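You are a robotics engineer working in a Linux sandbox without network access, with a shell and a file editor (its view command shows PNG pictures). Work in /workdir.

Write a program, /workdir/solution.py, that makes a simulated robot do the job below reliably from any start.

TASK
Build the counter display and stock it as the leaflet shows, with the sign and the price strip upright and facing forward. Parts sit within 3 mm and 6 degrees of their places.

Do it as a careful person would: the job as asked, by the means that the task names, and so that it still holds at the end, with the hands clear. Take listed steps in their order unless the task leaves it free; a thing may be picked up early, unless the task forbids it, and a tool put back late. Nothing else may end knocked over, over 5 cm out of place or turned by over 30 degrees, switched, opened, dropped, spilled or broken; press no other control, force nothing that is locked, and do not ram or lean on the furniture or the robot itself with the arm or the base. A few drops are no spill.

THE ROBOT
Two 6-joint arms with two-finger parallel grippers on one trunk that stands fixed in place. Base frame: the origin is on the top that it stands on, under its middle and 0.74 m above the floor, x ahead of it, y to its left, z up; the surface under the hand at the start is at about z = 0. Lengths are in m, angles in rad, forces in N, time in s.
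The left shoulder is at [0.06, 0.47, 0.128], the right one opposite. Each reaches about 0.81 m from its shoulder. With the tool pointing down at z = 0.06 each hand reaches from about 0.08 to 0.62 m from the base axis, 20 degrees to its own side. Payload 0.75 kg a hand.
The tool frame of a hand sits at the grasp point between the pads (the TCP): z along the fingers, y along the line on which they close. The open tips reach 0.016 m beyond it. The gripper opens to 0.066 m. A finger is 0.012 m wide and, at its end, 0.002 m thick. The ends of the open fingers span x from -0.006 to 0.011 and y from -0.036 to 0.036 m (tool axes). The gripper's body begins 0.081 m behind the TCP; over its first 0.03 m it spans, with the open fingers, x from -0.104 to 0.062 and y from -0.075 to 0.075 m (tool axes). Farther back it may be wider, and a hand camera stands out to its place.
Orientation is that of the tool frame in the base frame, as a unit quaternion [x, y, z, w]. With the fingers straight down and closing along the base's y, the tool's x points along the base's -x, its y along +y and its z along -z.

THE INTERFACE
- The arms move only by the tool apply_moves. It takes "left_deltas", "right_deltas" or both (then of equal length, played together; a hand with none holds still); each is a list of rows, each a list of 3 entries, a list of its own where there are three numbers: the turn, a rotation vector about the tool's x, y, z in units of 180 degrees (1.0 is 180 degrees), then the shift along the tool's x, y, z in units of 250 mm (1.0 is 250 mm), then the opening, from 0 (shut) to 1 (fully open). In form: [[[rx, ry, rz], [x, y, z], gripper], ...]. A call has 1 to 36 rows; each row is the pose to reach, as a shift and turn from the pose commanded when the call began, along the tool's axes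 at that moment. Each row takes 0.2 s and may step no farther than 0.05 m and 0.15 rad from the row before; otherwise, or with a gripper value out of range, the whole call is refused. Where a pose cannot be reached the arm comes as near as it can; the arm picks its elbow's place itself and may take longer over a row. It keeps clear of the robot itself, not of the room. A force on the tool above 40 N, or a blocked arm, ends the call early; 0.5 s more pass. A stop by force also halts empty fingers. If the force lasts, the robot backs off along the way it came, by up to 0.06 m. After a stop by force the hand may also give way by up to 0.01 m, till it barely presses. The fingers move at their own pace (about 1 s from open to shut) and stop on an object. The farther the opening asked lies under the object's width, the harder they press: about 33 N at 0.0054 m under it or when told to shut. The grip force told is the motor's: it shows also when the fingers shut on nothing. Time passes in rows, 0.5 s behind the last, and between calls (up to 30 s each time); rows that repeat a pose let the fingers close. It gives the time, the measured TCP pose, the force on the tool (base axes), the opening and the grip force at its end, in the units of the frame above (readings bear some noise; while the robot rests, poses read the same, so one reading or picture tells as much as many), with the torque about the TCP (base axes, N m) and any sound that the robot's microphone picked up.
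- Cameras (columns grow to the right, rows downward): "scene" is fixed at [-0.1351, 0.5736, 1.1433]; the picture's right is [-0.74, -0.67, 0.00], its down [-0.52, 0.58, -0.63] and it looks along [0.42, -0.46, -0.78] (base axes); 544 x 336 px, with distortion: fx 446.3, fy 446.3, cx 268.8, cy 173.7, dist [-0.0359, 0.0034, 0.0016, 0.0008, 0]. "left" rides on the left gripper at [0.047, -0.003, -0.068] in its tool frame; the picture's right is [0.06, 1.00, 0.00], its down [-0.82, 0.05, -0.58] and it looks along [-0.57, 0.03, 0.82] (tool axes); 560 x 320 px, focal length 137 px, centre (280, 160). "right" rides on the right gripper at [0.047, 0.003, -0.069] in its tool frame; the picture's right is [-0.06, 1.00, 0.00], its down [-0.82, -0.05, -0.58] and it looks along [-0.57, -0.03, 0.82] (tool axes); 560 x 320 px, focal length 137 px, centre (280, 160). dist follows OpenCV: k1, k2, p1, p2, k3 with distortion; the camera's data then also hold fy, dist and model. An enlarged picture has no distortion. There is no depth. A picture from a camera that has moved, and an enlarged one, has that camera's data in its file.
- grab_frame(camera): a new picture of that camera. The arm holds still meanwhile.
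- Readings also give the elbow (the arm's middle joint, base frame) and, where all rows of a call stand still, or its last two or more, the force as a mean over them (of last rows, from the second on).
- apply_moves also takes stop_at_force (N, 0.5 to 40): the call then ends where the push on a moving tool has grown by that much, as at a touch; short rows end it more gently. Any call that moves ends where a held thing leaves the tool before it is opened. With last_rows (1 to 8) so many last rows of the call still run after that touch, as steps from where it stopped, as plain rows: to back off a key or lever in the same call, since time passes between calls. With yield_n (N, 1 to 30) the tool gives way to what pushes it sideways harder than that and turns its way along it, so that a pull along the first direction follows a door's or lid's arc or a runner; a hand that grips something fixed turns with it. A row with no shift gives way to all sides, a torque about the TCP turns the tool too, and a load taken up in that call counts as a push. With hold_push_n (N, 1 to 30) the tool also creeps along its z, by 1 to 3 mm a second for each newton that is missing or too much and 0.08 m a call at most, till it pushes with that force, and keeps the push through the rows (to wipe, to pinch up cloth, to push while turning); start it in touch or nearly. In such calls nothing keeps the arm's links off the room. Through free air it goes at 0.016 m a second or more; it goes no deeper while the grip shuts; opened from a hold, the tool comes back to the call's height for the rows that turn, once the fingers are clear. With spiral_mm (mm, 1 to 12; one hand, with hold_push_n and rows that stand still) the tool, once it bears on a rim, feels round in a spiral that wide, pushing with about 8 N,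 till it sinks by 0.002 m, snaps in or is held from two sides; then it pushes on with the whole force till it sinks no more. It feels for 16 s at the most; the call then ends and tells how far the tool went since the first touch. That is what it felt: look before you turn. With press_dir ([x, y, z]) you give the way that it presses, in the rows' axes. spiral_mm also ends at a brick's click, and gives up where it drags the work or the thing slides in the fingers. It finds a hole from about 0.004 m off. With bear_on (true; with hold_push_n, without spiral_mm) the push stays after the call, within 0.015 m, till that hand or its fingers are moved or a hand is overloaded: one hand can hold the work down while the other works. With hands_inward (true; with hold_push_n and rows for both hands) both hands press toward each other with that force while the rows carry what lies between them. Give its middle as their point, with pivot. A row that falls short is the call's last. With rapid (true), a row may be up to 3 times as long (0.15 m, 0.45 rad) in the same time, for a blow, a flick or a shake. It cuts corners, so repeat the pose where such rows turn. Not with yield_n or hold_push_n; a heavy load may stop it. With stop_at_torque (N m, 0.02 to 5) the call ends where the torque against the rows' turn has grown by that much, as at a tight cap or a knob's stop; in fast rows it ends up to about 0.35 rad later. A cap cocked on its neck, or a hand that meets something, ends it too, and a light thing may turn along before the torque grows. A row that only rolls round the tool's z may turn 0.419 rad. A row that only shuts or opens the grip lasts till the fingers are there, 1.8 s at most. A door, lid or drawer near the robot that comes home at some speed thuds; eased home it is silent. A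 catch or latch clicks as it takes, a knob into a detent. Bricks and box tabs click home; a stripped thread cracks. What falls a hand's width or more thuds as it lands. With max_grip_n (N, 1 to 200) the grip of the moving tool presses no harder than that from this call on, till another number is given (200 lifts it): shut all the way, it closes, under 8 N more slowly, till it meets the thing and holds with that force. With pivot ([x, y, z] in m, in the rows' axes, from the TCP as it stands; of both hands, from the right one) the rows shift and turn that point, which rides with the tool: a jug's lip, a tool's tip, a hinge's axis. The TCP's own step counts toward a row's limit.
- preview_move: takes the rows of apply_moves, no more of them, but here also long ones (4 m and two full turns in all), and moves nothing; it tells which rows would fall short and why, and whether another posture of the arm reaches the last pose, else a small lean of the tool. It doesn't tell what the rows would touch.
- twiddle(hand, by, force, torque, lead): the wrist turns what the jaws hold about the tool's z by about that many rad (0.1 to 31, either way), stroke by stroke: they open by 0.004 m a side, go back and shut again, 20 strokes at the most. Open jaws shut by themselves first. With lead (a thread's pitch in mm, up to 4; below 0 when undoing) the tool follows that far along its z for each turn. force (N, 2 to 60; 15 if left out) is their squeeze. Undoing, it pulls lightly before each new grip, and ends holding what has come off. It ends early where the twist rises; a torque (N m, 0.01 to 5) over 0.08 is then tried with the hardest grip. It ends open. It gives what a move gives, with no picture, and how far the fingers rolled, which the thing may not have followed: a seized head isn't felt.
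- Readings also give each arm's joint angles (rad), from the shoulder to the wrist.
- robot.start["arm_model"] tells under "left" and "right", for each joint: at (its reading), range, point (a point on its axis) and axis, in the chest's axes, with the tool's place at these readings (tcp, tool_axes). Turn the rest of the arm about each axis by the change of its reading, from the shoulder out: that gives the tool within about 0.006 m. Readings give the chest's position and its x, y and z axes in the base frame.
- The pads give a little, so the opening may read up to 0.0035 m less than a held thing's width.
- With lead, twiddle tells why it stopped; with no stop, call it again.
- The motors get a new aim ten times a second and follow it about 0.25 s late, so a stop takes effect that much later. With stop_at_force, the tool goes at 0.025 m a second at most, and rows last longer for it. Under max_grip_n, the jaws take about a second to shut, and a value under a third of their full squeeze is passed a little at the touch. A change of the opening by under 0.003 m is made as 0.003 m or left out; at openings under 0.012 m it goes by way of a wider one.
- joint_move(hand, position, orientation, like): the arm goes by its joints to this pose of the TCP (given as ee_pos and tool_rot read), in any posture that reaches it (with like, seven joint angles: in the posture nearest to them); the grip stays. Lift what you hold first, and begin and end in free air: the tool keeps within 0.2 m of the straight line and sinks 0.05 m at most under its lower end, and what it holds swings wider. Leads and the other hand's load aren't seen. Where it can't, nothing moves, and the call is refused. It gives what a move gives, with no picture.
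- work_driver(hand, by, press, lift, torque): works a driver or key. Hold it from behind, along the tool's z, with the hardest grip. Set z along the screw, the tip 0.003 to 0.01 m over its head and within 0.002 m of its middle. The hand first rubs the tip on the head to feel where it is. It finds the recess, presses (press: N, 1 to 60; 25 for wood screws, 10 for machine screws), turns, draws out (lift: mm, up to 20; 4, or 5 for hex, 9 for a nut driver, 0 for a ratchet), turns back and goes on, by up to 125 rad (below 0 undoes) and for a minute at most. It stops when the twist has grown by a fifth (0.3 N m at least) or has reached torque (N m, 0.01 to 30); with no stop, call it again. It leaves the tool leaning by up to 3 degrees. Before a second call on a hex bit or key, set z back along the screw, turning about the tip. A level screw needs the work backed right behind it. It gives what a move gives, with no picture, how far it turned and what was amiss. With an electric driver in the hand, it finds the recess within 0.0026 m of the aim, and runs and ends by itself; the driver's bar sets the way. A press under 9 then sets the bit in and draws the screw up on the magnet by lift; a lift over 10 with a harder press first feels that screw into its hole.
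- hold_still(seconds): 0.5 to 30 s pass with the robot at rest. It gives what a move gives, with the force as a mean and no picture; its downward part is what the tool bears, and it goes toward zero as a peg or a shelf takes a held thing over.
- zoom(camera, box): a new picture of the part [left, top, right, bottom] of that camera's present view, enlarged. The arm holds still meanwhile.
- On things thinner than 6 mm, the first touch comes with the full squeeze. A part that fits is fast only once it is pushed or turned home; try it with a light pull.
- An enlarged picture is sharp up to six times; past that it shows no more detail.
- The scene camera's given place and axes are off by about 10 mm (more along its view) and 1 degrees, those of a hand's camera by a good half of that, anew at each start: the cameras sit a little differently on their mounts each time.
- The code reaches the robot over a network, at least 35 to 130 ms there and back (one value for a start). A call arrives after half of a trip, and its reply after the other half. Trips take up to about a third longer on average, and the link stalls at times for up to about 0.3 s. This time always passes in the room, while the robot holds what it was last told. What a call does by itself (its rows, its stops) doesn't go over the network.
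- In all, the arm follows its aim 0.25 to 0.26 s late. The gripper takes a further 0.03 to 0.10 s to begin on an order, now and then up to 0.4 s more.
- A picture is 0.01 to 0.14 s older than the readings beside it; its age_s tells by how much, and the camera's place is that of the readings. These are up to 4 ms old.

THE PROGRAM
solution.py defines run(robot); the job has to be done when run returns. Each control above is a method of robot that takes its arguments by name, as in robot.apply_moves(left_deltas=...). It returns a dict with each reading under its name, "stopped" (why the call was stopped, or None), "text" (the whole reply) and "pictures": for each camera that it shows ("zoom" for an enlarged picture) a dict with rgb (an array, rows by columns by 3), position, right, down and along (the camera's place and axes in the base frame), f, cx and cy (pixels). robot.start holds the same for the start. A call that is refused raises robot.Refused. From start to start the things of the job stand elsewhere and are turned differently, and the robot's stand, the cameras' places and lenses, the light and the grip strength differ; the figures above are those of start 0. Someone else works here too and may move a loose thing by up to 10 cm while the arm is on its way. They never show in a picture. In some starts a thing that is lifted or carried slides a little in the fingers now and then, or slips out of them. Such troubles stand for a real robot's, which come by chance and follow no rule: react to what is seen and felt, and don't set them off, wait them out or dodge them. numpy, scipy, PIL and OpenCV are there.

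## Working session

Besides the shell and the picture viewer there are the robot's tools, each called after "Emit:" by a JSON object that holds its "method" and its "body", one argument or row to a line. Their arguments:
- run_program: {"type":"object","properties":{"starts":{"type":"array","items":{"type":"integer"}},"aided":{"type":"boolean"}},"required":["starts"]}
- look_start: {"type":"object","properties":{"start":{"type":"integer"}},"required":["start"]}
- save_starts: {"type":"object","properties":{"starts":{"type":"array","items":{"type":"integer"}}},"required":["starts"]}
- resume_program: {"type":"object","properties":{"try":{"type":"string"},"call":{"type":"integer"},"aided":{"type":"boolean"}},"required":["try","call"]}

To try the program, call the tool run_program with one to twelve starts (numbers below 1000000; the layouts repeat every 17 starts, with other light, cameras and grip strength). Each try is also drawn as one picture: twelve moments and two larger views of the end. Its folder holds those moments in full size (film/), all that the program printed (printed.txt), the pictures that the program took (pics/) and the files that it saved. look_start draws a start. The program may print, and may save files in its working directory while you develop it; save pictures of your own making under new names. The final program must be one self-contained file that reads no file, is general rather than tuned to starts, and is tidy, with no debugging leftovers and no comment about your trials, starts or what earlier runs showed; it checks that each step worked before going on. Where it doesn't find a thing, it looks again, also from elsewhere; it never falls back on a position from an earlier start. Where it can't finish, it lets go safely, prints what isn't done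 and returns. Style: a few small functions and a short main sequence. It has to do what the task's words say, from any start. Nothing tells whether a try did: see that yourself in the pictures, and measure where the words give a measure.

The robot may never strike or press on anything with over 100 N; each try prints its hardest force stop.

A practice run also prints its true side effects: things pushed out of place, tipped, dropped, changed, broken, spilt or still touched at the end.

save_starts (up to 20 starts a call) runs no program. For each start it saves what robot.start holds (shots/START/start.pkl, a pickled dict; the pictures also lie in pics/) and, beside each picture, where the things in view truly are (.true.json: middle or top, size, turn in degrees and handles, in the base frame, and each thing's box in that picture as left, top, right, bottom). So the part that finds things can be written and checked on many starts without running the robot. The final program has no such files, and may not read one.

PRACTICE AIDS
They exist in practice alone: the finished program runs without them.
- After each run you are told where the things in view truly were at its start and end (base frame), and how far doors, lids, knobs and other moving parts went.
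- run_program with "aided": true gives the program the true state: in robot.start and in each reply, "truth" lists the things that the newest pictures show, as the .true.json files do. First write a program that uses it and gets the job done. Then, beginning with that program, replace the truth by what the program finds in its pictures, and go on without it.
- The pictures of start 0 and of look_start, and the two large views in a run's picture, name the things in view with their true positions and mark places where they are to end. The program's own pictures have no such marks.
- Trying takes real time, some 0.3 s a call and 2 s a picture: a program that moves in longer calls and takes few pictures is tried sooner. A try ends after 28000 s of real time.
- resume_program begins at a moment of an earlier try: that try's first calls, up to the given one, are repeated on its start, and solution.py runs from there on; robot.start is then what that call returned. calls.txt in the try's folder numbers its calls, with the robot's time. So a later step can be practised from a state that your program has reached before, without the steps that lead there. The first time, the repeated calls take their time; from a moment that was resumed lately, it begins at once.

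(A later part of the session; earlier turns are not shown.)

```bash
cd /workdir && cat src/7_job.py
```

```text
# ---------------------------------------------------------------- handling the parts

CLEAR, HOVER, GAPE = 0.05, 8 * MM, 16 * MM
SLIDE = spread(np.array([6, 0.3, 6]), np.array([0.5, 10, 0.5]))


def station(arm, T, rise, opening, obstacles, slack=0):
    """What it costs to bring the tool straight down to a pose; infinite where that can't be done."""
    postures = []
    for height in np.linspace(rise, 0, 4):
        postures.append(arm.joints(raised(T, height)))
        if not allowed(postures[-1], slack) or np.abs(postures[-1] - postures[0]).max() > 1:
            return np.inf
    gap = min(obstacles.gap(arm.balls(q, opening)) for q in postures)
    return np.inf if gap < -1.5 * MM - 0.1 * slack else max(map(strain, postures)) + 2 * max(0, 1 - gap / 0.008) ** 2


def best_turn(arm, thing, T, grasp, opening, obstacles, slack=0):
    """The cost of the grasp with the thing at that pose, and which of the thing's alike turns is best for it."""
    rise = max(CLEAR, thing.depth + 0.025)
    costs = [station(arm, T @ turn @ grasp, rise, opening, obstacles, slack) for turn in thing.alike]
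    return min(costs), thing.alike[np.argmin(costs)]


def heights(thing, seat):
    """How far each point of the thing's foot is above where it belongs."""
    foot = thing.shape.points[thing.shape.points[:, 2] < 0.1 * MM]
    return (apply(thing.T, foot) - apply(seat, foot))[:, 2]


def aside(thing, seat):
    """How far the thing stands beside that place, however it may lean."""
    spine = np.outer(np.linspace(0, 2, 5), thing.shape.centre)
    return norm((apply(thing.T, spine) - apply(seat, spine))[:, :2], axis=1).min()


def sits(thing, seat):
    return aside(thing, seat) < (2 if thing.slides else 2.7) * MM and np.abs(heights(thing, seat)).max() < 4.5 * MM


class Builder(Surveyor):
    """Takes the parts to their seats."""

    def seat_of(self, thing):
        """Where the thing's seat now is, going by what bears it."""
        shifts = [np.zeros(3)] * (not thing.supports)
        for support in thing.supports:
            points, rim = support.shape.points, thing.seat[:3, 3] + [0, 0, thing.depth]
            touch = np.clip(apply(inv(support.seat), rim), points.min(0), points.max(0))
            shifts.append(apply(support.T, touch) - apply(self.plinth.T @ support.seat, touch))
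        return pose(np.mean(shifts, 0) * [1, 0.5 if thing.slides else 1, 0]) @ self.plinth.T @ thing.seat

    def plan(self, thing, start, end):
        """The cheapest way to move the thing between two poses with one grasp: its cost, the arm, the grasp, and
        the turn of the thing to which the grasp applies."""
        best, itself = (np.inf,), Obstacles([Body(raised(np.eye(4), 1), thing.shape)])
        around = {arm: self.obstacles(arm, alone=True, without=thing) for arm in self.arms}
        for grasp, arm in itertools.product(thing.grasps, self.arms):
            cost = grasp.cost + 0.5 * thing.troubles * RANDOM.random()
            if cost < best[0] and itself.gap(hand_balls(raised(grasp.T, 1), 0)[-len(GRIPPER):]) > -3 * MM:
                cost += best_turn(arm, thing, raised(end, thing.drop), grasp.T, grasp.width + 4 * MM, around[arm])[0]
                if cost < best[0]:
                    take, turn = best_turn(arm, thing, start, grasp.lean @ grasp.T, grasp.width + GAPE, around[arm])
                    best = min(best, (cost + take, arm, grasp, turn), key=lambda plan: plan[0])
        return best

    @contextlib.contextmanager
    def foreseen(self, thing):
        """For planning: lets the parts that come before this one stand in their seats."""
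        earlier = {t: (t.local, t.parent) for t in self.things[:self.things.index(thing)] if not t.done}
        for t in earlier:
            t.put(self.plinth.T @ t.seat)
        yield
        for t in earlier:
            t.local, t.parent = earlier[t]

    def clear_spots(self, thing):
        """Random poses in which the thing would stand free on the table."""
        obstacles = self.obstacles(self.arms[0], alone=True, without=thing)
        for x, y, yaw in RANDOM.uniform((-0.25, -0.45, 0), (0.2, 0.15, 2 * np.pi), (6000, 3)):
            T = self.plinth.T @ pose((x, y, 0), rz(yaw))
            if obstacles.distances(apply(T, thing.shape.points[::15])).min() > (0.05 if thing.round else 0.02):
                yield T

    def stopovers(self, thing):
        """Places where the thing can be left for a while: clear spots, or for a side the other one's free slot."""
        sides = [side for side in self.things if side.shape is thing.shape is SIDE]
        slots = [self.seat_of(side) for side in sides if side is not thing]
        free = [T for T in slots if all(aside(side, T) > 0.02 for side in sides if side.found)]
        return self.clear_spots(thing) if thing.stands else free

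    def next_leg(self, thing):
        """The plan for the thing's next move, and where that ends if not at its seat."""
        def onward(T):
            with self.foreseen(thing):
                return self.plan(thing, T, self.seat_of(thing))

        direct = onward(thing.T)
        legs = [(direct[0], direct, None)]
        for count, T in enumerate(itertools.islice(self.stopovers(thing), 30 if thing.round else 200)):
            if thing.stands and min(leg[0] for leg in legs) < (1.4 + 0.1 * count if thing.round else 3 + 0.04 * count):
                break
            first = self.plan(thing, thing.T, T)
            if first[0] < np.inf:
                legs.append((1 + first[0] + onward(T)[0], first, T))
        cost, plan, stop = min(legs, key=lambda leg: leg[0])
        if cost == np.inf:
            raise Trouble(f'neither arm can take the {thing.name} to its place')
        print('==', thing.name, plan[1].name, round(cost, 2), 'direct', round(direct[0], 2), 'tilt', round(np.degrees(np.arcsin(-plan[2].T[2, 0]))), (apply(plan[2].T, PINCH) / MM).round(), None if stop is None else stop[:3, 3].round(3))  #dev
        return plan[1:], stop

    def sight(self, thing, arm, reaches):
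        """Takes a close look at a thing that stands, and fits it from several places if the first fit is poor."""
        start, view, results = thing.T, self.look(arm, thing.points(5)), []
        for x, y in ((0, 0), (12, 0), (-12, 0), (0, 12), (0, -12)):
            thing.put(pose(start[:3, :3] @ (x, y, 0) * [MM, MM, 0]) @ start, thing.parent)
            share, _ = fit([view], {thing: on_table(thing)}, [thing], self.bodies(), reaches)
            results.append((share[thing] - 0.1 * bool(results), thing.T))
            print('pick look', round(share[thing], 2), dev_gap(start, thing.T))  #dev
            if share[thing] > 0.5:
                break
        share, T = max(results, key=lambda result: result[0])
        thing.put(T if share > 0.25 else start, thing.parent)
        dev_show(self, [view], [thing], 'pick')  #dev
        if share <= 0.25:
            raise Trouble(f'the {thing.name} is not where it was')

    def grip(self, thing, arm, grasp, turn):
        """Comes down on the thing in steps, looking after each, and pinches it."""
        def tool(height=0):
            return raised(thing.T @ grasp.lean @ grasp.T, height)

        thing.put(thing.T @ turn, thing.parent)
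        self.park(self.other(arm))
        self.travel(arm, tool(CLEAR))
        arm.jaws(grasp.width + GAPE)
        self.sight(thing, arm, (10, 6, 3, 1.5, 1))
        for height in (0.022, 0):
            arm.go(tool(height), 0.012)
            self.sight(thing, arm, (4, 2.5, 1.5, 1))
        if not arm.settle(tool()):
            raise Trouble(f'the {arm.name} hand does not get down to the {thing.name}')
        arm.jaws(0)
        print('grip', arm.width, dev_gap(tool(), arm.T))  #dev
        if abs(arm.width + 1.2 * MM - grasp.width) > 2 * MM:
            raise Trouble(f'the fingers did not close on the {thing.name}')
        off = untwist(inv(tool()) @ arm.T) * [1, 0, 1, 0, 1, 0]
        thing.home, thing.grasp = thing.T, grasp
        thing.put(arm.T @ inv(grasp.T @ twist(off)), arm)

    def pick(self, thing, arm, grasp, turn):
        self.grip(thing, arm, grasp, turn)
        try:
            arm.go(raised(arm.T, thing.depth + 0.025), 0.01)
        except Slip:
            thing.lose()
            raise
        self.fit_held(thing, [self.look(arm, thing.points(5))])

    def spot_for(self, thing, grasp):
        """A handy clear spot of the table for the held thing, with the tool at that pose in the thing's axes."""
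        arm, obstacles = thing.parent, self.obstacles(thing.parent, alone=True)
        spots = list(itertools.islice(self.clear_spots(thing), 800))
        tools = [T @ grasp for T in spots]
        costs = [station(arm, T, CLEAR, OPEN, obstacles) + 0.2 * norm(arm.joints(T) - arm.q) for T in tools]
        if min(costs, default=np.inf) == np.inf:
            raise Trouble(f'there is no room to stand the {thing.name} on the table')
        return spots[np.argmin(costs)]

    def straighten(self, thing):
        """Turns a held plate back between the fingers: rocks it on to its foot on the table, under a light grip."""
        arm = thing.parent
        meant = pose(apply(inv(thing.local), PINCH), thing.grasp.T[:3, :3]) @ pose(-PINCH)
        tool = self.spot_for(thing, meant) @ meant
        now, then = (apply(tool @ T, thing.shape.points) for T in (thing.local, inv(meant)))
        touch = pose((then - now)[now[:, 2].argmin()]) @ tool
        print('stand', thing.name, tool[:3, 3], dev_gap(inv(meant), thing.local))  #dev
        self.travel(arm, raised(touch, 0.025))
        arm.go(raised(touch, -2 * MM), 0.004, free=False)
        arm.jaws(0, force=5)
        arm.go(raised(tool, -4 * MM), 0.003, free=False)
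        print('stood', dev_gap(tool @ inv(meant), arm.T @ inv(meant)), DEV['force'], arm.width)  #dev
        arm.jaws(0)
        thing.put(arm.T @ inv(meant), arm)
        arm.rise(CLEAR)

    def set_down(self, thing, T=None):
        """Stands the held thing on the table, at that pose or at any clear spot, and lets go."""
        arm = thing.parent
        T = self.spot_for(thing, inv(thing.local)) if T is None else T
        self.park(self.other(arm))
        self.travel(arm, raised(T, 0.035) @ inv(thing.local))
        with contextlib.suppress(Trouble):
            self.fit_held(thing, [self.look(arm, thing.points(5))])
        arm.go(raised(T, 0.012) @ inv(thing.local), 0.008)
        arm.go(raised(T, -4 * MM) @ inv(thing.local), 0.004, free=False)
        print('set down', dev_gap(T, thing.T))  #dev
        arm.jaws(thing.grasp.width + GAPE)
        thing.put(pose((thing.T - T)[:3, 3] * [1, 1, 0]) @ T)
        arm.rise(CLEAR)

    def watch(self, holder, thing):
        """Brings the free arm's camera to where it sees the held thing's foot broadside, and from another side than
        the holder's camera."""
        arm, foot, choices = self.other(holder), thing.T[:3, 3], []
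        low = RANDOM.permutation(thing.points()[thing.shape.points[:, 2] < 0.03])[:40]
        length = np.linalg.svd(low - low.mean(0))[2][0] * (not thing.round)
        own = foot - (holder.T @ holder.eye)[:3, 3]
        for T, view in self.viewpoints(arm, [foot], (0.18, 0.33), (25, 80), 1500):
            way = foot - view.camera.T[:3, 3]
            angles = norm(np.cross(way, own)) / norm(way) / norm(own) * (1 - 0.9 * (way @ length / norm(way)) ** 2)
            shown = [view.shows(points, self.bodies()).mean() for points in (low, self.plinth.points(20))]
            choices.append((shown[0] * shown[1] ** 0.5 * angles / norm(way) ** 0.3, T))
        self.visit(arm, choices)

    def fit_held(self, thing, views, around={}):
        """Finds how the thing sits in the fingers, along with the bodies and cameras around it; tries other turns
        and slides between the fingers if the first fit is poor."""
        arm = thing.parent
        pinch = Body(arm.T @ pose(PINCH))
        thing.put(thing.T, pinch)
        start, sought, results = (pinch.local, thing.local), [body for body in around if body.shape], []
        before = {b: b.local for b in sought}  #dev
        up, along = arm.T[2, :3], np.cross(arm.T[2, :3], (0, 1, 0))
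        nudges = [pose(turn=ry(a * DEG)) for a in (0, 7, -7, 15, -15, 25, -25)] + [pose(-10 * MM * up)]
        for nudge in nudges + [pose(slide * MM * along) for slide in (12, -12, 24, -24)]:
            pinch.local, thing.local = start[0] @ nudge, start[1]
            share, _ = fit(views, around | {pinch: SLIDE, thing: LOOSE}, [thing, *sought], self.bodies(),
                           (9, 6, 4, 2.5, 1.5, 1))
            results.append((share[thing] - 0.06 * bool(results), thing.T, [share[body] for body in sought]))
            print('  held', len(results) - 1, dev_gap(start[0] @ start[1], thing.T), *[f"{getattr(b, 'name', 'plinth')} {share[b]:.2f} {dev_gap(before[b], b.local) if b is self.plinth else ''}" for b in share])  #dev
            around, sought = {}, []
            if share[thing] > 0.6:
                break
        share, T, _ = max(results, key=lambda result: result[0])
        thing.put(T if share > 0.2 else start[0] @ start[1], arm)
        dev_show(self, views, [thing, *before])  #dev
        if share <= 0.2 or np.median(results[0][2] or 1) < 0.3:
            raise Trouble(f'the {thing.name} or the display is not where it should be')

    def inspect(self, thing, arms):
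        """Pictures of the thing and the display, and the cameras and bodies whose poses they are to settle."""
        views, foot = [], thing.points()[thing.shape.points[:, 2] < 0.04]
        for arm in arms:
            views.append(self.look(arm, np.vstack([self.plinth.points(5), thing.points(5)])))
            if thing.shape.radius < 0.1:
                views.append(self.look(arm, np.vstack([foot, foot - [0, 0, HOVER + 5 * MM]]), views[-1].camera))
        built = {t: LOOSE for t in self.things if t.done and not t.round}
        return views, {view.camera: CAMERA for view in views} | {self.plinth: on_table(self.plinth) / 4} | built

    def peck(self, arm, thing, seat, rim, wide):
        """Tries the opening lightly, a little to one side or the other, till the thing sinks in."""
        for _ in range(3):
            T = pose(np.r_[RANDOM.normal(0, wide, 2), 0]) @ seat
            arm.go(raised(T, rim + 3 * MM) @ inv(thing.local), 0.005)
            above = dev_gap(raised(seat, rim), thing.T)  #dev
            arm.go(raised(T, rim - 4 * MM) @ inv(thing.local), 0.003, free=False)
            print('peck', above, dev_gap(raised(seat, rim), thing.T))  #dev
            if heights(thing, seat).mean() < rim - 2 * MM:
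                return True
        return False

    def insert(self, arm, thing, seat, exact):
        """Works the thing down into its place, with both cameras telling how far it has got."""
        def lower(height, shift=(0, 0, 0), free=False):
            arm.go(pose(shift) @ raised(seat(), thing.drop + height) @ inv(thing.local), 0.004, free)

        last = np.inf
        for attempt in range(10):
            self.fit_held(thing, *self.inspect(thing, self.arms))
            height, low = heights(thing, seat()).max(), heights(thing, seat()).min()
            print('heights', (low / MM).round(1), (height / MM).round(1), dev_gap(seat(), thing.T))  #dev
            if height < thing.drop + min(2 + 0.25 * attempt, 3.5) * MM:
                if aside(thing, seat()) < (1.3 + 0.15 * attempt if exact else 6) * MM:
                    return
                arm.go(raised(arm.T, 5 * MM))
                lower(4 * MM, free=True)
                lower(-1 * MM)
            elif low < thing.depth - 4 * MM < height - 1 * MM and not thing.supports:
                uphill = np.r_[thing.T[2, :2], 0] * (np.ptp(thing.shape.points, axis=0) > 0.01)
                shift = seat()[:3, :3] @ uphill / norm(uphill) * -3 * MM
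                print('slide', shift)  #dev
                arm.go(pose(shift + (seat() - thing.T)[:3, 3] * [1, 1, 0]) @ arm.T, free=False)
                lower(-2 * MM, shift)
            elif height < min(thing.depth - 2 * MM, last - 1.5 * MM) or self.peck(
                    arm, thing, seat(), min(height, thing.depth), min(attempt, 5) * 0.12 * MM):
                lower(-1 * MM)
            last = height if height > thing.drop + 2 * MM else np.inf
        raise Trouble(f'the {thing.name} does not go in')

    def turn_for(self, thing, T):
        """The best of the alike turns in which the held thing can be let down to that pose, if there is one."""
        cost, turn = best_turn(thing.parent, thing, raised(T, thing.drop), inv(thing.local), thing.grasp.width,
                               self.obstacles(thing.parent, alone=True), slack=0.015)
        return turn if cost < np.inf else None

    def carry(self, thing, T):
        """Brings the held thing over that pose, minding how it turns between the fingers; gives its alike turn."""
        arm, front = thing.parent, pose(self.plinth.T[:3, 0] * -thing.ahead)
        self.park(self.other(arm))
        for _ in range(4):
            held, turn = thing.local, self.turn_for(thing, T)
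            if turn is not None:
                self.travel(arm, front @ front @ raised(T @ turn, thing.depth + 0.025) @ inv(held))
            elif thing.stands:
                break
            else:
                self.straighten(thing)
            self.fit_held(thing, [self.look(arm, thing.points(5))])
            if turn is not None and norm(untwist(inv(held) @ thing.local)[3:]) < 5 * DEG:
                arm.go(front @ raised(T @ turn, thing.depth + HOVER) @ inv(thing.local), 0.008)
                return turn
        raise Trouble(f'the {thing.name} can not be put in as it is held')

    def place(self, thing, stop, turn):
        """Lets the held thing down, so turned, into its seat or another slot; lets go, and sees where it rests."""
        def spot():
            return self.seat_of(thing) if stop is None else stop

        arm = thing.parent
        self.watch(arm, thing)
        self.insert(arm, thing, lambda: spot() @ turn, thing.slides and stop is None)
        arm.jaws(thing.grasp.width + 5 * MM)
        thing.put(pose((thing.T - spot())[:3, 3] * [0.5, 0.5, 0]) @ spot(), self.plinth if stop is None else None)
        arm.rise(CLEAR)
        arm.jaws(OPEN)
        views, around = self.inspect(thing, self.arms)
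        share, _ = fit(views, around | {thing: 2 * LOOSE}, [thing, *[body for body in around if body.shape]],
                       self.bodies(), (8, 5, 3, 1.5, 1))
        print('left', round(share[thing], 2), dev_gap(spot(), thing.T))  #dev
        dev_sign(self)  #dev
        dev_show(self, views, list(share))  #dev
        if share[thing] < 0.3:
            raise Trouble(f'the {thing.name} did not stay where it was put')

    def near_seat(self, thing):
        return thing.found and thing.parent not in self.arms and aside(thing, self.seat_of(thing)) < 0.015

    def review(self):
        """Looks at the display from two sides, and notes which parts sit in their places."""
        placed = list(filter(self.near_seat, self.things))
        points, views = np.vstack([body.points(12) for body in (self.plinth, *placed)]), []
        for arm in self.arms:
            if not self.held_by(arm):
                self.park(self.other(arm))
                places = self.viewpoints(arm, [points.mean(0)], (0.22, 0.32), (30, 70), 400)
                self.visit(arm, [(view.shows(points, self.bodies()).mean(), T) for T, view in places])
                views.append(self.look(arm, points))
        for thing in placed:
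            thing.put(thing.T, self.plinth)
        free = {view.camera: CAMERA for view in views} | dict.fromkeys(placed, LOOSE)
        free[self.plinth] = on_table(self.plinth) / 4
        share, _ = fit(views, free, [self.plinth, *placed], self.bodies(), (6, 4, 2.5, 1.5))
        print('review', *[f'{t.name} {share[t]:.2f} {dev_gap(self.seat_of(t), t.T)}' for t in placed], sep='\n      ')  #dev
        dev_show(self, views, list(share), 'review')  #dev
        dev_sign(self)  #dev
        for thing in placed[::-1]:
            bears = any(other.done and thing in other.supports for other in self.things)
            thing.found = bears or share[thing] > 0.2
            thing.done = bears or thing.found and sits(thing, self.seat_of(thing))
            thing.troubles += not thing.done

    def deliver(self, thing, stop):
        """Takes the held thing to that stopover, or to its seat if there is none."""
        if stop is not None and thing.stands:
            turn = self.turn_for(thing, stop)
            self.set_down(thing, None if turn is None else stop @ turn)
        else:
            self.place(thing, stop, self.carry(thing, self.seat_of(thing) if stop is None else stop))

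    def install(self, thing):
        """Brings the thing to its seat, by way of another place where one grasp will not do. If it is still in the
        hand after trouble, it is tried again or put back, in turns."""
        if not thing.found:
            raise Trouble(f'the {thing.name} has not been found')
        for _ in range(4):
            if thing.parent in self.arms:
                self.deliver(thing, thing.stop if thing.troubles % 2 else thing.home)
            else:
                plan, thing.stop = self.next_leg(thing)
                if thing.slides and self.near_seat(thing):
                    self.grip(thing, *plan)
                    self.place(thing, None, np.eye(4))
                else:
                    self.pick(thing, *plan)
                    self.deliver(thing, thing.stop)
            thing.done = sits(thing, self.seat_of(thing))
            if thing.done:
                return
        raise Trouble(f'the {thing.name} does not come to sit right')

    def make_room(self, thing):
        """Sets a jar or spray aside now if it would be hard to get at once the display stands."""
        try:
            plan, stop = self.next_leg(thing)
        except Trouble:
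            return
        if stop is not None:
            self.pick(thing, *plan)
            self.deliver(thing, stop)

    def back_off(self):
        """After trouble: notes what has left the fingers, and raises the hands clear."""
        reply = self.robot.hold_still(seconds=1)
        for arm in self.arms:
            arm.read(reply)
            for thing in self.held_by(arm):
                if arm.width < (thing.grasp.width - 1.2 * MM) / 2:
                    thing.lose()
            if not self.held_by(arm):
                arm.jaws(arm.width + 8 * MM)
            if arm.T[2, 3] < 0.23:
                arm.rise(0.06)
            if not self.held_by(arm):
                arm.jaws(OPEN)

    def held(self):
        return [thing for thing in self.things if thing.parent in self.arms]

    def to_do(self):
        """The parts that are still to be tried; only the one in a hand, if there is one."""
        return [thing for thing in self.held() or self.things
                if not thing.done and thing.troubles < 6 and all(support.done for support in thing.supports)]

    def build(self):
        """Installs what is left to do, in the leaflet's order, and reviews the display."""
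        for thing in self.held():
            if thing.stands:
                self.set_down(thing)
        if any(self.near_seat(thing) and not thing.done for thing in self.things):
            self.review()
        for thing in self.things[::-1]:
            if thing.round and thing.found and thing.troubles < 3 and not (self.sign.done or self.held()):
                with thing.blamed():
                    self.make_room(thing)
        while self.to_do():
            thing = self.to_do()[0]
            with thing.blamed():
                self.install(thing)
            if not self.to_do():
                self.review()

    def finish(self):
        """Puts back what a hand still holds, and takes the hands away."""
        self.unseen = False
        for thing in self.held():
            attempt(self.deliver, thing, thing.home)
        for thing in self.held():
            attempt(self.set_down, thing)
        for arm in self.arms:
            attempt(self.park, arm)


def attempt(step, *arguments):
    """Runs a step; tells whether it worked, and prints why if not."""
    try:
        step(*arguments)
        return True
    except Exception as trouble:
        print('Trouble:', trouble)
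        if not isinstance(trouble, Trouble): print('CRASH', traceback.format_exc()[-900:])  #dev
        return False


def run(robot):
    job = Builder(robot)
    if any(attempt(job.get_ready) for _ in range(3)):
        for _ in range(20):
            if attempt(job.survey) and attempt(job.build):
                break
            attempt(job.back_off)
            dev_trouble(job)  #dev
        job.finish()
    for thing in job.things:
        if not thing.done:
            print(f'Not done: the {thing.name} is not in its place.')
```

Emit:
{"method": "run_program", "body": {
  "starts": [2,3,5,7,8,11,14,16,6,1],
  "aided": true
}}

```text
start 2: the program ran to its end; ended at 2347 s after 1113 calls; force stops 2, the hardest at 45 N; side effects: none; picture: runs/026_start2/film.png
truly, at the start (base frame, m): stepped side middle [0.301, 0.311, 0.076], turned 0.0 degrees; stepped side middle [0.371, 0.311, 0.076], turned 0.0 degrees; blue header sign middle [0.441, 0.315, 0.047], turned -90.0 degrees; yellow price strip middle [0.241, 0.315, 0.022], turned -90.0 degrees; white step board middle [0.254, -0.292, 0.007], turned -98.0 degrees; green step board middle [0.362, -0.247, 0.007], turned -93.0 degrees; red balm jar middle [0.053, -0.268, 0.017], turned 117.0 degrees; sealed spray middle [0.558, -0.013, 0.039], turned 83.0 degrees; orange balm jar middle [0.36, -0.47, 0.017], turned 11.0 degrees; sealed spray middle [0.429, -0.397, 0.039], turned 155.0 degrees; teal balm jar middle [0.086, -0.163, 0.017], turned 97.0 degrees; sealed spray middle [0.151, -0.045, 0.039], turned -164.0 degrees; purple balm jar middle [0.451, -0.216, 0.017], turned 5.0 degrees; sealed spray middle [0.481, 0.037, 0.039], turned -147.0 degrees; display plinth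 middle [0.316, 0.03, 0.01], turned -90.0 degrees; display leaflet middle [0.594, -0.275, 0.133], turned -89.0 degrees
truly, at the end (base frame, m): stepped side middle [0.329, -0.078, 0.078], turned -90.0 degrees; stepped side middle [0.327, 0.132, 0.078], turned -90.0 degrees; blue header sign middle [0.401, 0.316, 0.02], turned -90.0 degrees; yellow price strip middle [0.252, 0.026, 0.024], turned -90.0 degrees; white step board middle [0.293, 0.027, 0.049], turned -89.0 degrees; green step board middle [0.342, 0.027, 0.089], turned 90.0 degrees; red balm jar middle [0.292, 0.102, 0.064], turned -23.0 degrees; sealed spray middle [0.116, 0.121, 0.039], turned 141.0 degrees; orange balm jar middle [0.293, 0.052, 0.064], turned -139.0 degrees; sealed spray middle [0.342, 0.002, 0.126], turned -14.0 degrees; teal balm jar middle [0.293, 0.002, 0.064], turned -52.0 degrees; sealed spray middle [0.342, 0.103, 0.126], turned 58.0 degrees; purple balm jar middle [0.293, -0.048, 0.064], turned 36.0 degrees; sealed spray middle [0.342, -0.047, 0.126], turned -46.0 degrees; spindle middle [0.436, 0.65, 0.048], turned 90.0 degrees; blue coupling middle [0.311, -0.662, 0.008], turned 90.0 degrees
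Trouble: the green board is not where it was
Trouble: the left arm was stopped: stopped in row 9 (left hand): the held thing left the tool; the commanded pose is now the measured one
Trouble: the sign has not been found
Trouble: the sign has not been found
Trouble: the sign has not been found

start 3: the program ran to its end; ended at 1340 s after 746 calls; force stops 1, the hardest at 44 N; side effects: none; picture: runs/026_start3/film.png
truly, at the start (base frame, m): stepped side middle [0.251, 0.361, 0.076], turned 0.0 degrees; stepped side middle [0.321, 0.361, 0.076], turned 0.0 degrees; blue header sign middle [0.391, 0.365, 0.047], turned -90.0 degrees; yellow price strip middle [0.191, 0.365, 0.022], turned -90.0 degrees; white step board middle [0.04, -0.195, 0.007], turned 101.0 degrees; green step board middle [0.256, -0.2, 0.007], turned -88.0 degrees; red balm jar middle [0.389, -0.008, 0.017], turned 35.0 degrees; sealed spray middle [0.396, 0.182, 0.039], turned -56.0 degrees; orange balm jar middle [0.409, 0.061, 0.017], turned 157.0 degrees; sealed spray middle [0.149, -0.137, 0.039], turned 172.0 degrees; teal balm jar middle [0.376, -0.287, 0.017], turned -30.0 degrees; sealed spray middle [0.381, -0.391, 0.039], turned -71.0 degrees; purple balm jar middle [0.249, -0.374, 0.017], turned -151.0 degrees; sealed spray middle [0.171, -0.214, 0.039], turned -34.0 degrees; display plinth middle [0.266, 0.08, 0.01], turned -90.0 degrees; display leaflet middle [0.533, -0.223, 0.133], turned -90.0 degrees
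truly, at the end (base frame, m): stepped side middle [0.278, -0.025, 0.078], turned -90.0 degrees; stepped side middle [0.277, 0.185, 0.078], turned -90.0 degrees; blue header sign middle [0.327, 0.079, 0.153], turned -90.0 degrees; yellow price strip middle [0.202, 0.081, 0.024], turned -90.0 degrees; white step board middle [0.242, 0.08, 0.049], turned 90.0 degrees; green step board middle [0.292, 0.081, 0.089], turned -90.0 degrees; red balm jar middle [0.242, 0.154, 0.064], turned 28.0 degrees; sealed spray middle [0.291, 0.155, 0.126], turned 87.0 degrees; orange balm jar middle [0.243, 0.104, 0.064], turned -41.0 degrees; sealed spray middle [0.291, 0.105, 0.126], turned 36.0 degrees; teal balm jar middle [0.243, 0.056, 0.064], turned 124.0 degrees; sealed spray middle [0.292, 0.006, 0.126], turned 71.0 degrees; purple balm jar middle [0.243, 0.004, 0.064], turned 62.0 degrees; sealed spray middle [0.293, 0.055, 0.126], turned -170.0 degrees; blue coupling middle [0.261, -0.612, 0.008], turned 90.0 degrees; spindle middle [0.386, 0.7, 0.048], turned 90.0 degrees
topped in row 15 (right hand): the force on the tool passed its limit at 44 N (the readings are from after the stop); the commanded pose is now the measured one

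start 5: the program ran to its end; ended at 2172 s after 1011 calls; force stops 1, the hardest at 40 N; side effects: none; picture: runs/026_start5/film.png
truly, at the start (base frame, m): stepped side middle [0.301, 0.311, 0.076], turned 0.0 degrees; stepped side middle [0.371, 0.311, 0.076], turned 0.0 degrees; blue header sign middle [0.441, 0.315, 0.047], turned -90.0 degrees; yellow price strip middle [0.241, 0.315, 0.022], turned -90.0 degrees; white step board middle [0.228, -0.301, 0.007], turned -77.0 degrees; green step board middle [0.329, -0.25, 0.007], turned -85.0 degrees; red balm jar middle [0.386, -0.446, 0.017], turned 161.0 degrees; sealed spray middle [0.099, 0.021, 0.039], turned 112.0 degrees; orange balm jar middle [0.509, 0.109, 0.017], turned -7.0 degrees; sealed spray middle [0.453, -0.071, 0.039], turned -133.0 degrees; teal balm jar middle [0.128, -0.262, 0.017], turned -40.0 degrees; sealed spray middle [0.487, 0.045, 0.039], turned 16.0 degrees; purple balm jar middle [0.404, -0.266, 0.017], turned -166.0 degrees; sealed spray middle [0.586, 0.052, 0.039], turned -62.0 degrees; display plinth middle [0.316, 0.03, 0.01], turned -90.0 degrees; display leaflet middle [0.549, -0.329, 0.133], turned -88.0 degrees
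truly, at the end (base frame, m): stepped side middle [0.327, -0.075, 0.078], turned -90.0 degrees; stepped side middle [0.327, 0.135, 0.078], turned -90.0 degrees; blue header sign middle [0.377, 0.03, 0.153], turned -90.0 degrees; yellow price strip middle [0.252, 0.03, 0.024], turned -90.0 degrees; white step board middle [0.292, 0.03, 0.049], turned -90.0 degrees; green step board middle [0.342, 0.03, 0.089], turned 90.0 degrees; red balm jar middle [0.388, -0.45, 0.018], turned -159.0 degrees; sealed spray middle [0.342, 0.104, 0.126], turned -137.0 degrees; orange balm jar middle [0.509, 0.109, 0.017], turned -7.0 degrees; sealed spray middle [0.342, -0.046, 0.126], turned -137.0 degrees; teal balm jar middle [0.128, -0.262, 0.017], turned -40.0 degrees; sealed spray middle [0.343, 0.055, 0.126], turned 145.0 degrees; purple balm jar middle [0.404, -0.266, 0.017], turned -166.0 degrees; sealed spray middle [0.342, 0.004, 0.126], turned 6.0 degrees; blue coupling middle [0.311, -0.662, 0.008], turned 90.0 degrees; black plug middle [0.421, -0.665, 0.007], turned 90.0 degrees
stopped in row 14 (left hand): the force on the tool passed its limit at 40 N (the readings are from after the stop); the commanded pose is now the measured one
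Trouble: EXP slip, width 0.0000
Trouble: the red jar is not where it was
Trouble: there is no clear way for the right arm
Trouble: there is no room to stand the red jar on the table

start 7: the program ran to its end; ended at 2298 s after 1077 calls; force stops 0; side effects: none; picture: runs/026_start7/film.png
truly, at the start (base frame, m): stepped side middle [0.351, 0.311, 0.076], turned 0.0 degrees; stepped side middle [0.421, 0.311, 0.076], turned 0.0 degrees; blue header sign middle [0.491, 0.315, 0.047], turned -90.0 degrees; yellow price strip middle [0.291, 0.315, 0.022], turned -90.0 degrees; white step board middle [0.137, -0.221, 0.007], turned 65.0 degrees; green step board middle [0.374, -0.309, 0.007], turned -88.0 degrees; red balm jar middle [0.528, -0.024, 0.017], turned 6.0 degrees; sealed spray middle [0.577, 0.051, 0.039], turned -166.0 degrees; orange balm jar middle [0.506, 0.109, 0.017], turned 113.0 degrees; sealed spray middle [0.442, -0.227, 0.039], turned -39.0 degrees; teal balm jar middle [0.455, -0.342, 0.017], turned 174.0 degrees; sealed spray middle [0.156, -0.025, 0.039], turned -103.0 degrees; purple balm jar middle [0.489, -0.166, 0.017], turned -21.0 degrees; sealed spray middle [0.455, -0.287, 0.039], turned -20.0 degrees; display plinth middle [0.366, 0.03, 0.01], turned -90.0 degrees; display leaflet middle [0.646, -0.294, 0.133], turned -89.0 degrees
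truly, at the end (base frame, m): stepped side middle [0.378, -0.075, 0.078], turned -90.0 degrees; stepped side middle [0.378, 0.135, 0.078], turned -90.0 degrees; blue header sign middle [0.428, 0.032, 0.153], turned -90.0 degrees; yellow price strip middle [0.302, 0.029, 0.024], turned -90.0 degrees; white step board middle [0.342, 0.03, 0.049], turned -90.0 degrees; green step board middle [0.392, 0.03, 0.089], turned -90.0 degrees; red balm jar middle [0.343, 0.106, 0.064], turned 17.0 degrees; sealed spray middle [0.392, 0.054, 0.126], turned -75.0 degrees; orange balm jar middle [0.343, 0.054, 0.064], turned -116.0 degrees; sealed spray middle [0.393, 0.005, 0.126], turned 22.0 degrees; teal balm jar middle [0.342, 0.005, 0.064], turned -97.0 degrees; sealed spray middle [0.392, 0.104, 0.126], turned 6.0 degrees; purple balm jar middle [0.342, -0.046, 0.064], turned -61.0 degrees; sealed spray middle [0.437, -0.306, 0.015], turned -29.0 degrees; spindle middle [0.486, 0.65, 0.048], turned 90.0 degrees; blue coupling middle [0.361, -0.662, 0.008], turned 90.0 degrees
Trouble: the right arm was stopped: stopped in row 6 (right hand): the held thing left the tool; the commanded pose is now the measured one
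Trouble: the right arm was stopped: stopped in row 6 (right hand): the held thing left the tool; the commanded pose is now the measured one
Trouble: EXP slip, width 0.0000
Trouble: neither arm can take the spray to its place
Trouble: neither arm can take the spray to its place

start 8: the program ran to its end; ended at 1546 s after 811 calls; force stops 0; side effects: none; picture: runs/026_start8/film.png
truly, at the start (base frame, m): stepped side middle [0.301, 0.361, 0.076], turned 0.0 degrees; stepped side middle [0.371, 0.361, 0.076], turned 0.0 degrees; blue header sign middle [0.441, 0.365, 0.047], turned -90.0 degrees; yellow price strip middle [0.241, 0.365, 0.022], turned -90.0 degrees; white step board middle [0.124, -0.186, 0.007], turned -38.0 degrees; green step board middle [0.291, -0.21, 0.007], turned -92.0 degrees; red balm jar middle [0.26, -0.368, 0.017], turned -171.0 degrees; sealed spray middle [0.575, 0.062, 0.039], turned 120.0 degrees; orange balm jar middle [0.493, 0.018, 0.017], turned -79.0 degrees; sealed spray middle [0.451, 0.14, 0.039], turned -108.0 degrees; teal balm jar middle [0.355, -0.379, 0.017], turned -12.0 degrees; sealed spray middle [0.422, -0.133, 0.039], turned -179.0 degrees; purple balm jar middle [0.141, 0.129, 0.017], turned -138.0 degrees; sealed spray middle [0.452, -0.336, 0.039], turned 27.0 degrees; display plinth middle [0.316, 0.08, 0.01], turned -90.0 degrees; display leaflet middle [0.597, -0.247, 0.133], turned -91.0 degrees
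truly, at the end (base frame, m): stepped side middle [0.328, -0.026, 0.078], turned -90.0 degrees; stepped side middle [0.329, 0.185, 0.078], turned -90.0 degrees; blue header sign middle [0.379, 0.078, 0.153], turned -90.0 degrees; yellow price strip middle [0.253, 0.081, 0.024], turned -91.0 degrees; white step board middle [0.293, 0.079, 0.049], turned -90.0 degrees; green step board middle [0.343, 0.079, 0.089], turned -90.0 degrees; red balm jar middle [0.293, 0.153, 0.064], turned -115.0 degrees; sealed spray middle [0.343, 0.103, 0.126], turned -122.0 degrees; orange balm jar middle [0.293, 0.104, 0.064], turned -152.0 degrees; sealed spray middle [0.342, 0.154, 0.126], turned -6.0 degrees; teal balm jar middle [0.293, 0.055, 0.064], turned -176.0 degrees; sealed spray middle [0.343, 0.055, 0.126], turned -142.0 degrees; purple balm jar middle [0.293, 0.003, 0.064], turned 19.0 degrees; sealed spray middle [0.343, 0.003, 0.126], turned 153.0 degrees; blue coupling middle [0.311, -0.612, 0.008], turned 90.0 degrees; black plug middle [0.421, -0.615, 0.007], turned 90.0 degrees
Trouble: EXP slip, width 0.0000
Trouble: EXP slip, width 0.0186

start 11: the program ran to its end; ended at 1538 s after 788 calls; force stops 0; side effects: none; picture: runs/026_start11/film.png
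truly, at the start (base frame, m): stepped side middle [0.301, 0.361, 0.076], turned 0.0 degrees; stepped side middle [0.371, 0.361, 0.076], turned 0.0 degrees; blue header sign middle [0.441, 0.365, 0.047], turned -90.0 degrees; yellow price strip middle [0.241, 0.365, 0.022], turned -90.0 degrees; white step board middle [0.138, -0.185, 0.007], turned -127.0 degrees; green step board middle [0.306, -0.2, 0.007], turned -88.0 degrees; red balm jar middle [0.405, -0.127, 0.017], turned 107.0 degrees; sealed spray middle [0.376, -0.206, 0.039], turned -143.0 degrees; orange balm jar middle [0.101, 0.066, 0.017], turned 148.0 degrees; sealed spray middle [0.509, 0.174, 0.039], turned 100.0 degrees; teal balm jar middle [0.377, -0.28, 0.017], turned 174.0 degrees; sealed spray middle [0.473, 0.105, 0.039], turned -152.0 degrees; purple balm jar middle [0.215, -0.348, 0.017], turned -74.0 degrees; sealed spray middle [0.43, -0.245, 0.039], turned 89.0 degrees; display plinth middle [0.316, 0.08, 0.01], turned -90.0 degrees; display leaflet middle [0.559, -0.206, 0.133], turned -90.0 degrees
truly, at the end (base frame, m): stepped side middle [0.328, -0.025, 0.078], turned -90.0 degrees; stepped side middle [0.327, 0.185, 0.078], turned -90.0 degrees; blue header sign middle [0.378, 0.08, 0.153], turned -90.0 degrees; yellow price strip middle [0.252, 0.079, 0.024], turned -90.0 degrees; white step board middle [0.292, 0.081, 0.049], turned 90.0 degrees; green step board middle [0.342, 0.08, 0.089], turned 90.0 degrees; red balm jar middle [0.292, 0.156, 0.064], turned 131.0 degrees; sealed spray middle [0.342, 0.055, 0.126], turned -61.0 degrees; orange balm jar middle [0.292, 0.105, 0.064], turned -68.0 degrees; sealed spray middle [0.343, 0.155, 0.126], turned -177.0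 degrees; teal balm jar middle [0.292, 0.056, 0.064], turned -53.0 degrees; sealed spray middle [0.343, 0.104, 0.126], turned -23.0 degrees; purple balm jar middle [0.292, 0.006, 0.064], turned 129.0 degrees; sealed spray middle [0.343, 0.005, 0.126], turned -148.0 degrees; blue coupling middle [0.311, -0.612, 0.008], turned 90.0 degrees; spindle middle [0.436, 0.7, 0.048], turned 90.0 degrees
Trouble: EXP slip, width 0.0000
Trouble: EXP slip, width 0.0189

start 14: the program ran to its end; ended at 1751 s after 884 calls; force stops 0; side effects: none; picture: runs/026_start14/film.png
truly, at the start (base frame, m): stepped side middle [0.351, 0.311, 0.076], turned 0.0 degrees; stepped side middle [0.421, 0.311, 0.076], turned 0.0 degrees; blue header sign middle [0.491, 0.315, 0.047], turned -90.0 degrees; yellow price strip middle [0.291, 0.315, 0.022], turned -90.0 degrees; white step board middle [0.23, -0.275, 0.007], turned -93.0 degrees; green step board middle [0.142, -0.189, 0.007], turned 89.0 degrees; red balm jar middle [0.375, -0.226, 0.017], turned -10.0 degrees; sealed spray middle [0.316, -0.168, 0.039], turned -6.0 degrees; orange balm jar middle [0.312, -0.331, 0.017], turned -121.0 degrees; sealed spray middle [0.514, 0.113, 0.039], turned -46.0 degrees; teal balm jar middle [0.383, -0.364, 0.017], turned 81.0 degrees; sealed spray middle [0.509, 0.043, 0.039], turned 106.0 degrees; purple balm jar middle [0.431, -0.15, 0.017], turned 70.0 degrees; sealed spray middle [0.455, -0.235, 0.039], turned 121.0 degrees; display plinth middle [0.366, 0.03, 0.01], turned -90.0 degrees; display leaflet middle [0.641, -0.295, 0.133], turned -89.0 degrees
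truly, at the end (base frame, m): stepped side middle [0.377, -0.075, 0.078], turned -90.0 degrees; stepped side middle [0.378, 0.135, 0.078], turned -90.0 degrees; blue header sign middle [0.428, 0.03, 0.153], turned -90.0 degrees; yellow price strip middle [0.301, 0.03, 0.024], turned -90.0 degrees; white step board middle [0.342, 0.031, 0.049], turned 90.0 degrees; green step board middle [0.391, 0.03, 0.089], turned 90.0 degrees; red balm jar middle [0.343, 0.107, 0.064], turned 60.0 degrees; sealed spray middle [0.391, 0.006, 0.126], turned 88.0 degrees; orange balm jar middle [0.343, 0.057, 0.064], turned 79.0 degrees; sealed spray middle [0.393, 0.105, 0.126], turned 33.0 degrees; teal balm jar middle [0.342, 0.007, 0.064], turned -89.0 degrees; sealed spray middle [0.392, 0.055, 0.126], turned -115.0 degrees; purple balm jar middle [0.343, -0.043, 0.064], turned 11.0 degrees; sealed spray middle [0.391, -0.044, 0.126], turned -169.0 degrees; blue coupling middle [0.361, -0.662, 0.008], turned 90.0 degrees; spindle middle [0.486, 0.65, 0.048], turned 90.0 degrees
Trouble: EXP slip, width 0.0000
Trouble: EXP slip, width 0.0000
Trouble: neither arm can take the price strip to its place
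Trouble: EXP slip, width 0.0186

start 16: the program ran to its end; ended at 2122 s after 1013 calls; force stops 0; side effects: none; picture: runs/026_start16/film.png
truly, at the start (base frame, m): stepped side middle [0.301, 0.361, 0.076], turned 0.0 degrees; stepped side middle [0.371, 0.361, 0.076], turned 0.0 degrees; blue header sign middle [0.441, 0.365, 0.047], turned -90.0 degrees; yellow price strip middle [0.241, 0.365, 0.022], turned -90.0 degrees; white step board middle [0.204, -0.212, 0.007], turned -74.0 degrees; green step board middle [0.306, -0.2, 0.007], turned -88.0 degrees; red balm jar middle [0.172, -0.046, 0.017], turned -161.0 degrees; sealed spray middle [0.499, 0.051, 0.039], turned 90.0 degrees; orange balm jar middle [0.176, 0.114, 0.017], turned 100.0 degrees; sealed spray middle [0.437, -0.056, 0.039], turned 151.0 degrees; teal balm jar middle [0.42, -0.258, 0.017], turned 152.0 degrees; sealed spray middle [0.404, -0.194, 0.039], turned 100.0 degrees; purple balm jar middle [0.426, -0.329, 0.017], turned -45.0 degrees; sealed spray middle [0.38, -0.093, 0.039], turned 68.0 degrees; display plinth middle [0.316, 0.08, 0.01], turned -90.0 degrees; display leaflet middle [0.583, -0.211, 0.133], turned -92.0 degrees
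truly, at the end (base frame, m): stepped side middle [0.328, -0.025, 0.078], turned -90.0 degrees; stepped side middle [0.327, 0.185, 0.078], turned -90.0 degrees; blue header sign middle [0.486, 0.365, 0.013], turned -89.0 degrees; yellow price strip middle [0.252, 0.081, 0.024], turned -90.0 degrees; white step board middle [0.292, 0.08, 0.049], turned -90.0 degrees; green step board middle [0.341, 0.08, 0.089], turned -89.0 degrees; red balm jar middle [0.292, 0.155, 0.064], turned -77.0 degrees; sealed spray middle [0.341, 0.154, 0.126], turned 173.0 degrees; orange balm jar middle [0.292, 0.106, 0.064], turned 23.0 degrees; sealed spray middle [0.342, 0.054, 0.126], turned -133.0 degrees; teal balm jar middle [0.292, 0.056, 0.064], turned -125.0 degrees; sealed spray middle [0.342, 0.005, 0.126], turned 178.0 degrees; purple balm jar middle [0.291, 0.006, 0.064], turned 88.0 degrees; sealed spray middle [0.075, 0.166, 0.039], turned -11.0 degrees; blue coupling middle [0.311, -0.612, 0.008], turned 90.0 degrees; spindle middle [0.436, 0.7, 0.048], turned 90.0 degrees
Trouble: EXP slip, width 0.0027
Trouble: neither arm can take the sign to its place
Trouble: neither arm can take the sign to its place
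Trouble: neither arm can take the sign to its place
Trouble: neither arm can take the sign to its place

start 6: the program ran to its end; ended at 1702 s after 858 calls; force stops 0; side effects: none; picture: runs/026_start6/film.png
truly, at the start (base frame, m): stepped side middle [0.301, 0.261, 0.076], turned 0.0 degrees; stepped side middle [0.371, 0.261, 0.076], turned 0.0 degrees; blue header sign middle [0.441, 0.265, 0.047], turned -90.0 degrees; yellow price strip middle [0.241, 0.265, 0.022], turned -90.0 degrees; white step board middle [0.217, -0.313, 0.007], turned -84.0 degrees; green step board middle [0.299, -0.329, 0.007], turned -91.0 degrees; red balm jar middle [0.137, -0.053, 0.017], turned 162.0 degrees; sealed spray middle [0.465, 0.024, 0.039], turned -104.0 degrees; orange balm jar middle [0.058, -0.214, 0.017], turned -100.0 degrees; sealed spray middle [0.538, -0.096, 0.039], turned 143.0 degrees; teal balm jar middle [0.435, -0.134, 0.017], turned 154.0 degrees; sealed spray middle [0.356, -0.347, 0.039], turned -4.0 degrees; purple balm jar middle [0.383, -0.248, 0.017], turned -169.0 degrees; sealed spray middle [0.362, -0.437, 0.039], turned 20.0 degrees; display plinth middle [0.316, -0.02, 0.01], turned -90.0 degrees; display leaflet middle [0.593, -0.349, 0.133], turned -91.0 degrees
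truly, at the end (base frame, m): stepped side middle [0.328, -0.125, 0.078], turned -90.0 degrees; stepped side middle [0.328, 0.085, 0.078], turned -90.0 degrees; blue header sign middle [0.377, -0.02, 0.153], turned -90.0 degrees; yellow price strip middle [0.252, -0.019, 0.024], turned -90.0 degrees; white step board middle [0.293, -0.02, 0.049], turned 90.0 degrees; green step board middle [0.342, -0.02, 0.089], turned 90.0 degrees; red balm jar middle [0.293, 0.055, 0.064], turned 136.0 degrees; sealed spray middle [0.342, 0.005, 0.126], turned 23.0 degrees; orange balm jar middle [0.293, 0.006, 0.064], turned 98.0 degrees; sealed spray middle [0.341, 0.054, 0.126], turned 26.0 degrees; teal balm jar middle [0.294, -0.044, 0.064], turned 71.0 degrees; sealed spray middle [0.342, -0.045, 0.126], turned -177.0 degrees; purple balm jar middle [0.294, -0.095, 0.064], turned 148.0 degrees; sealed spray middle [0.342, -0.095, 0.126], turned -173.0 degrees; spindle middle [0.436, 0.6, 0.048], turned 90.0 degrees; green crossbar middle [0.336, 0.63, 0.008], turned -86.0 degrees
Trouble: EXP slip, width 0.0000
Trouble: the red jar is not where it was

start 1: the program ran to its end; ended at 1663 s after 869 calls; force stops 1, the hardest at 45 N; side effects: none; picture: runs/026_start1/film.png
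truly, at the start (base frame, m): stepped side middle [0.351, 0.211, 0.076], turned 0.0 degrees; stepped side middle [0.421, 0.211, 0.076], turned 0.0 degrees; blue header sign middle [0.491, 0.215, 0.047], turned -90.0 degrees; yellow price strip middle [0.291, 0.215, 0.022], turned -90.0 degrees; white step board middle [0.235, -0.365, 0.007], turned 113.0 degrees; green step board middle [0.381, -0.353, 0.007], turned -102.0 degrees; red balm jar middle [0.189, -0.093, 0.017], turned -31.0 degrees; sealed spray middle [0.475, -0.444, 0.039], turned 137.0 degrees; orange balm jar middle [0.517, 0.035, 0.017], turned 65.0 degrees; sealed spray middle [0.515, -0.029, 0.039], turned 50.0 degrees; teal balm jar middle [0.518, -0.101, 0.017], turned -139.0 degrees; sealed spray middle [0.487, -0.371, 0.039], turned -63.0 degrees; purple balm jar middle [0.488, -0.239, 0.017], turned -109.0 degrees; sealed spray middle [0.37, -0.515, 0.039], turned -171.0 degrees; display plinth middle [0.366, -0.07, 0.01], turned -90.0 degrees; spindle middle [0.486, 0.55, 0.048], turned 90.0 degrees
truly, at the end (base frame, m): stepped side middle [0.399, -0.165, 0.078], turned -88.0 degrees; stepped side middle [0.391, 0.045, 0.078], turned -88.0 degrees; blue header sign middle [0.444, -0.058, 0.153], turned -88.0 degrees; yellow price strip middle [0.319, -0.063, 0.024], turned -88.0 degrees; white step board middle [0.36, -0.062, 0.049], turned -88.0 degrees; green step board middle [0.41, -0.06, 0.089], turned -88.0 degrees; red balm jar middle [0.358, 0.013, 0.064], turned 54.0 degrees; sealed spray middle [0.412, -0.084, 0.126], turned -88.0 degrees; orange balm jar middle [0.359, -0.038, 0.064], turned 171.0 degrees; sealed spray middle [0.408, 0.014, 0.126], turned -102.0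 degrees; teal balm jar middle [0.361, -0.086, 0.064], turned -123.0 degrees; sealed spray middle [0.41, -0.034, 0.126], turned 62.0 degrees; purple balm jar middle [0.362, -0.137, 0.064], turned -154.0 degrees; sealed spray middle [0.413, -0.135, 0.126], turned 34.0 degrees; green crossbar middle [0.386, 0.58, 0.008], turned -86.0 degrees; spindle middle [0.486, 0.55, 0.048], turned 90.0 degrees
topped in row 13 (right hand): the force on the tool passed its limit at 45 N (the readings are from after the stop); the commanded pose is now the measured one
Trouble: EXP slip, width 0.0049
```

```bash
cd /workdir && for s in 2 3 5 7 1; do echo "--- $s"; grep -nE "^(==|EXP|Trouble|CRASH|stand |stood)" runs/026_start$s/log.txt | cut -c1-200; done
```

```text
--- 2
--- 3
--- 5
--- 7
--- 1
```

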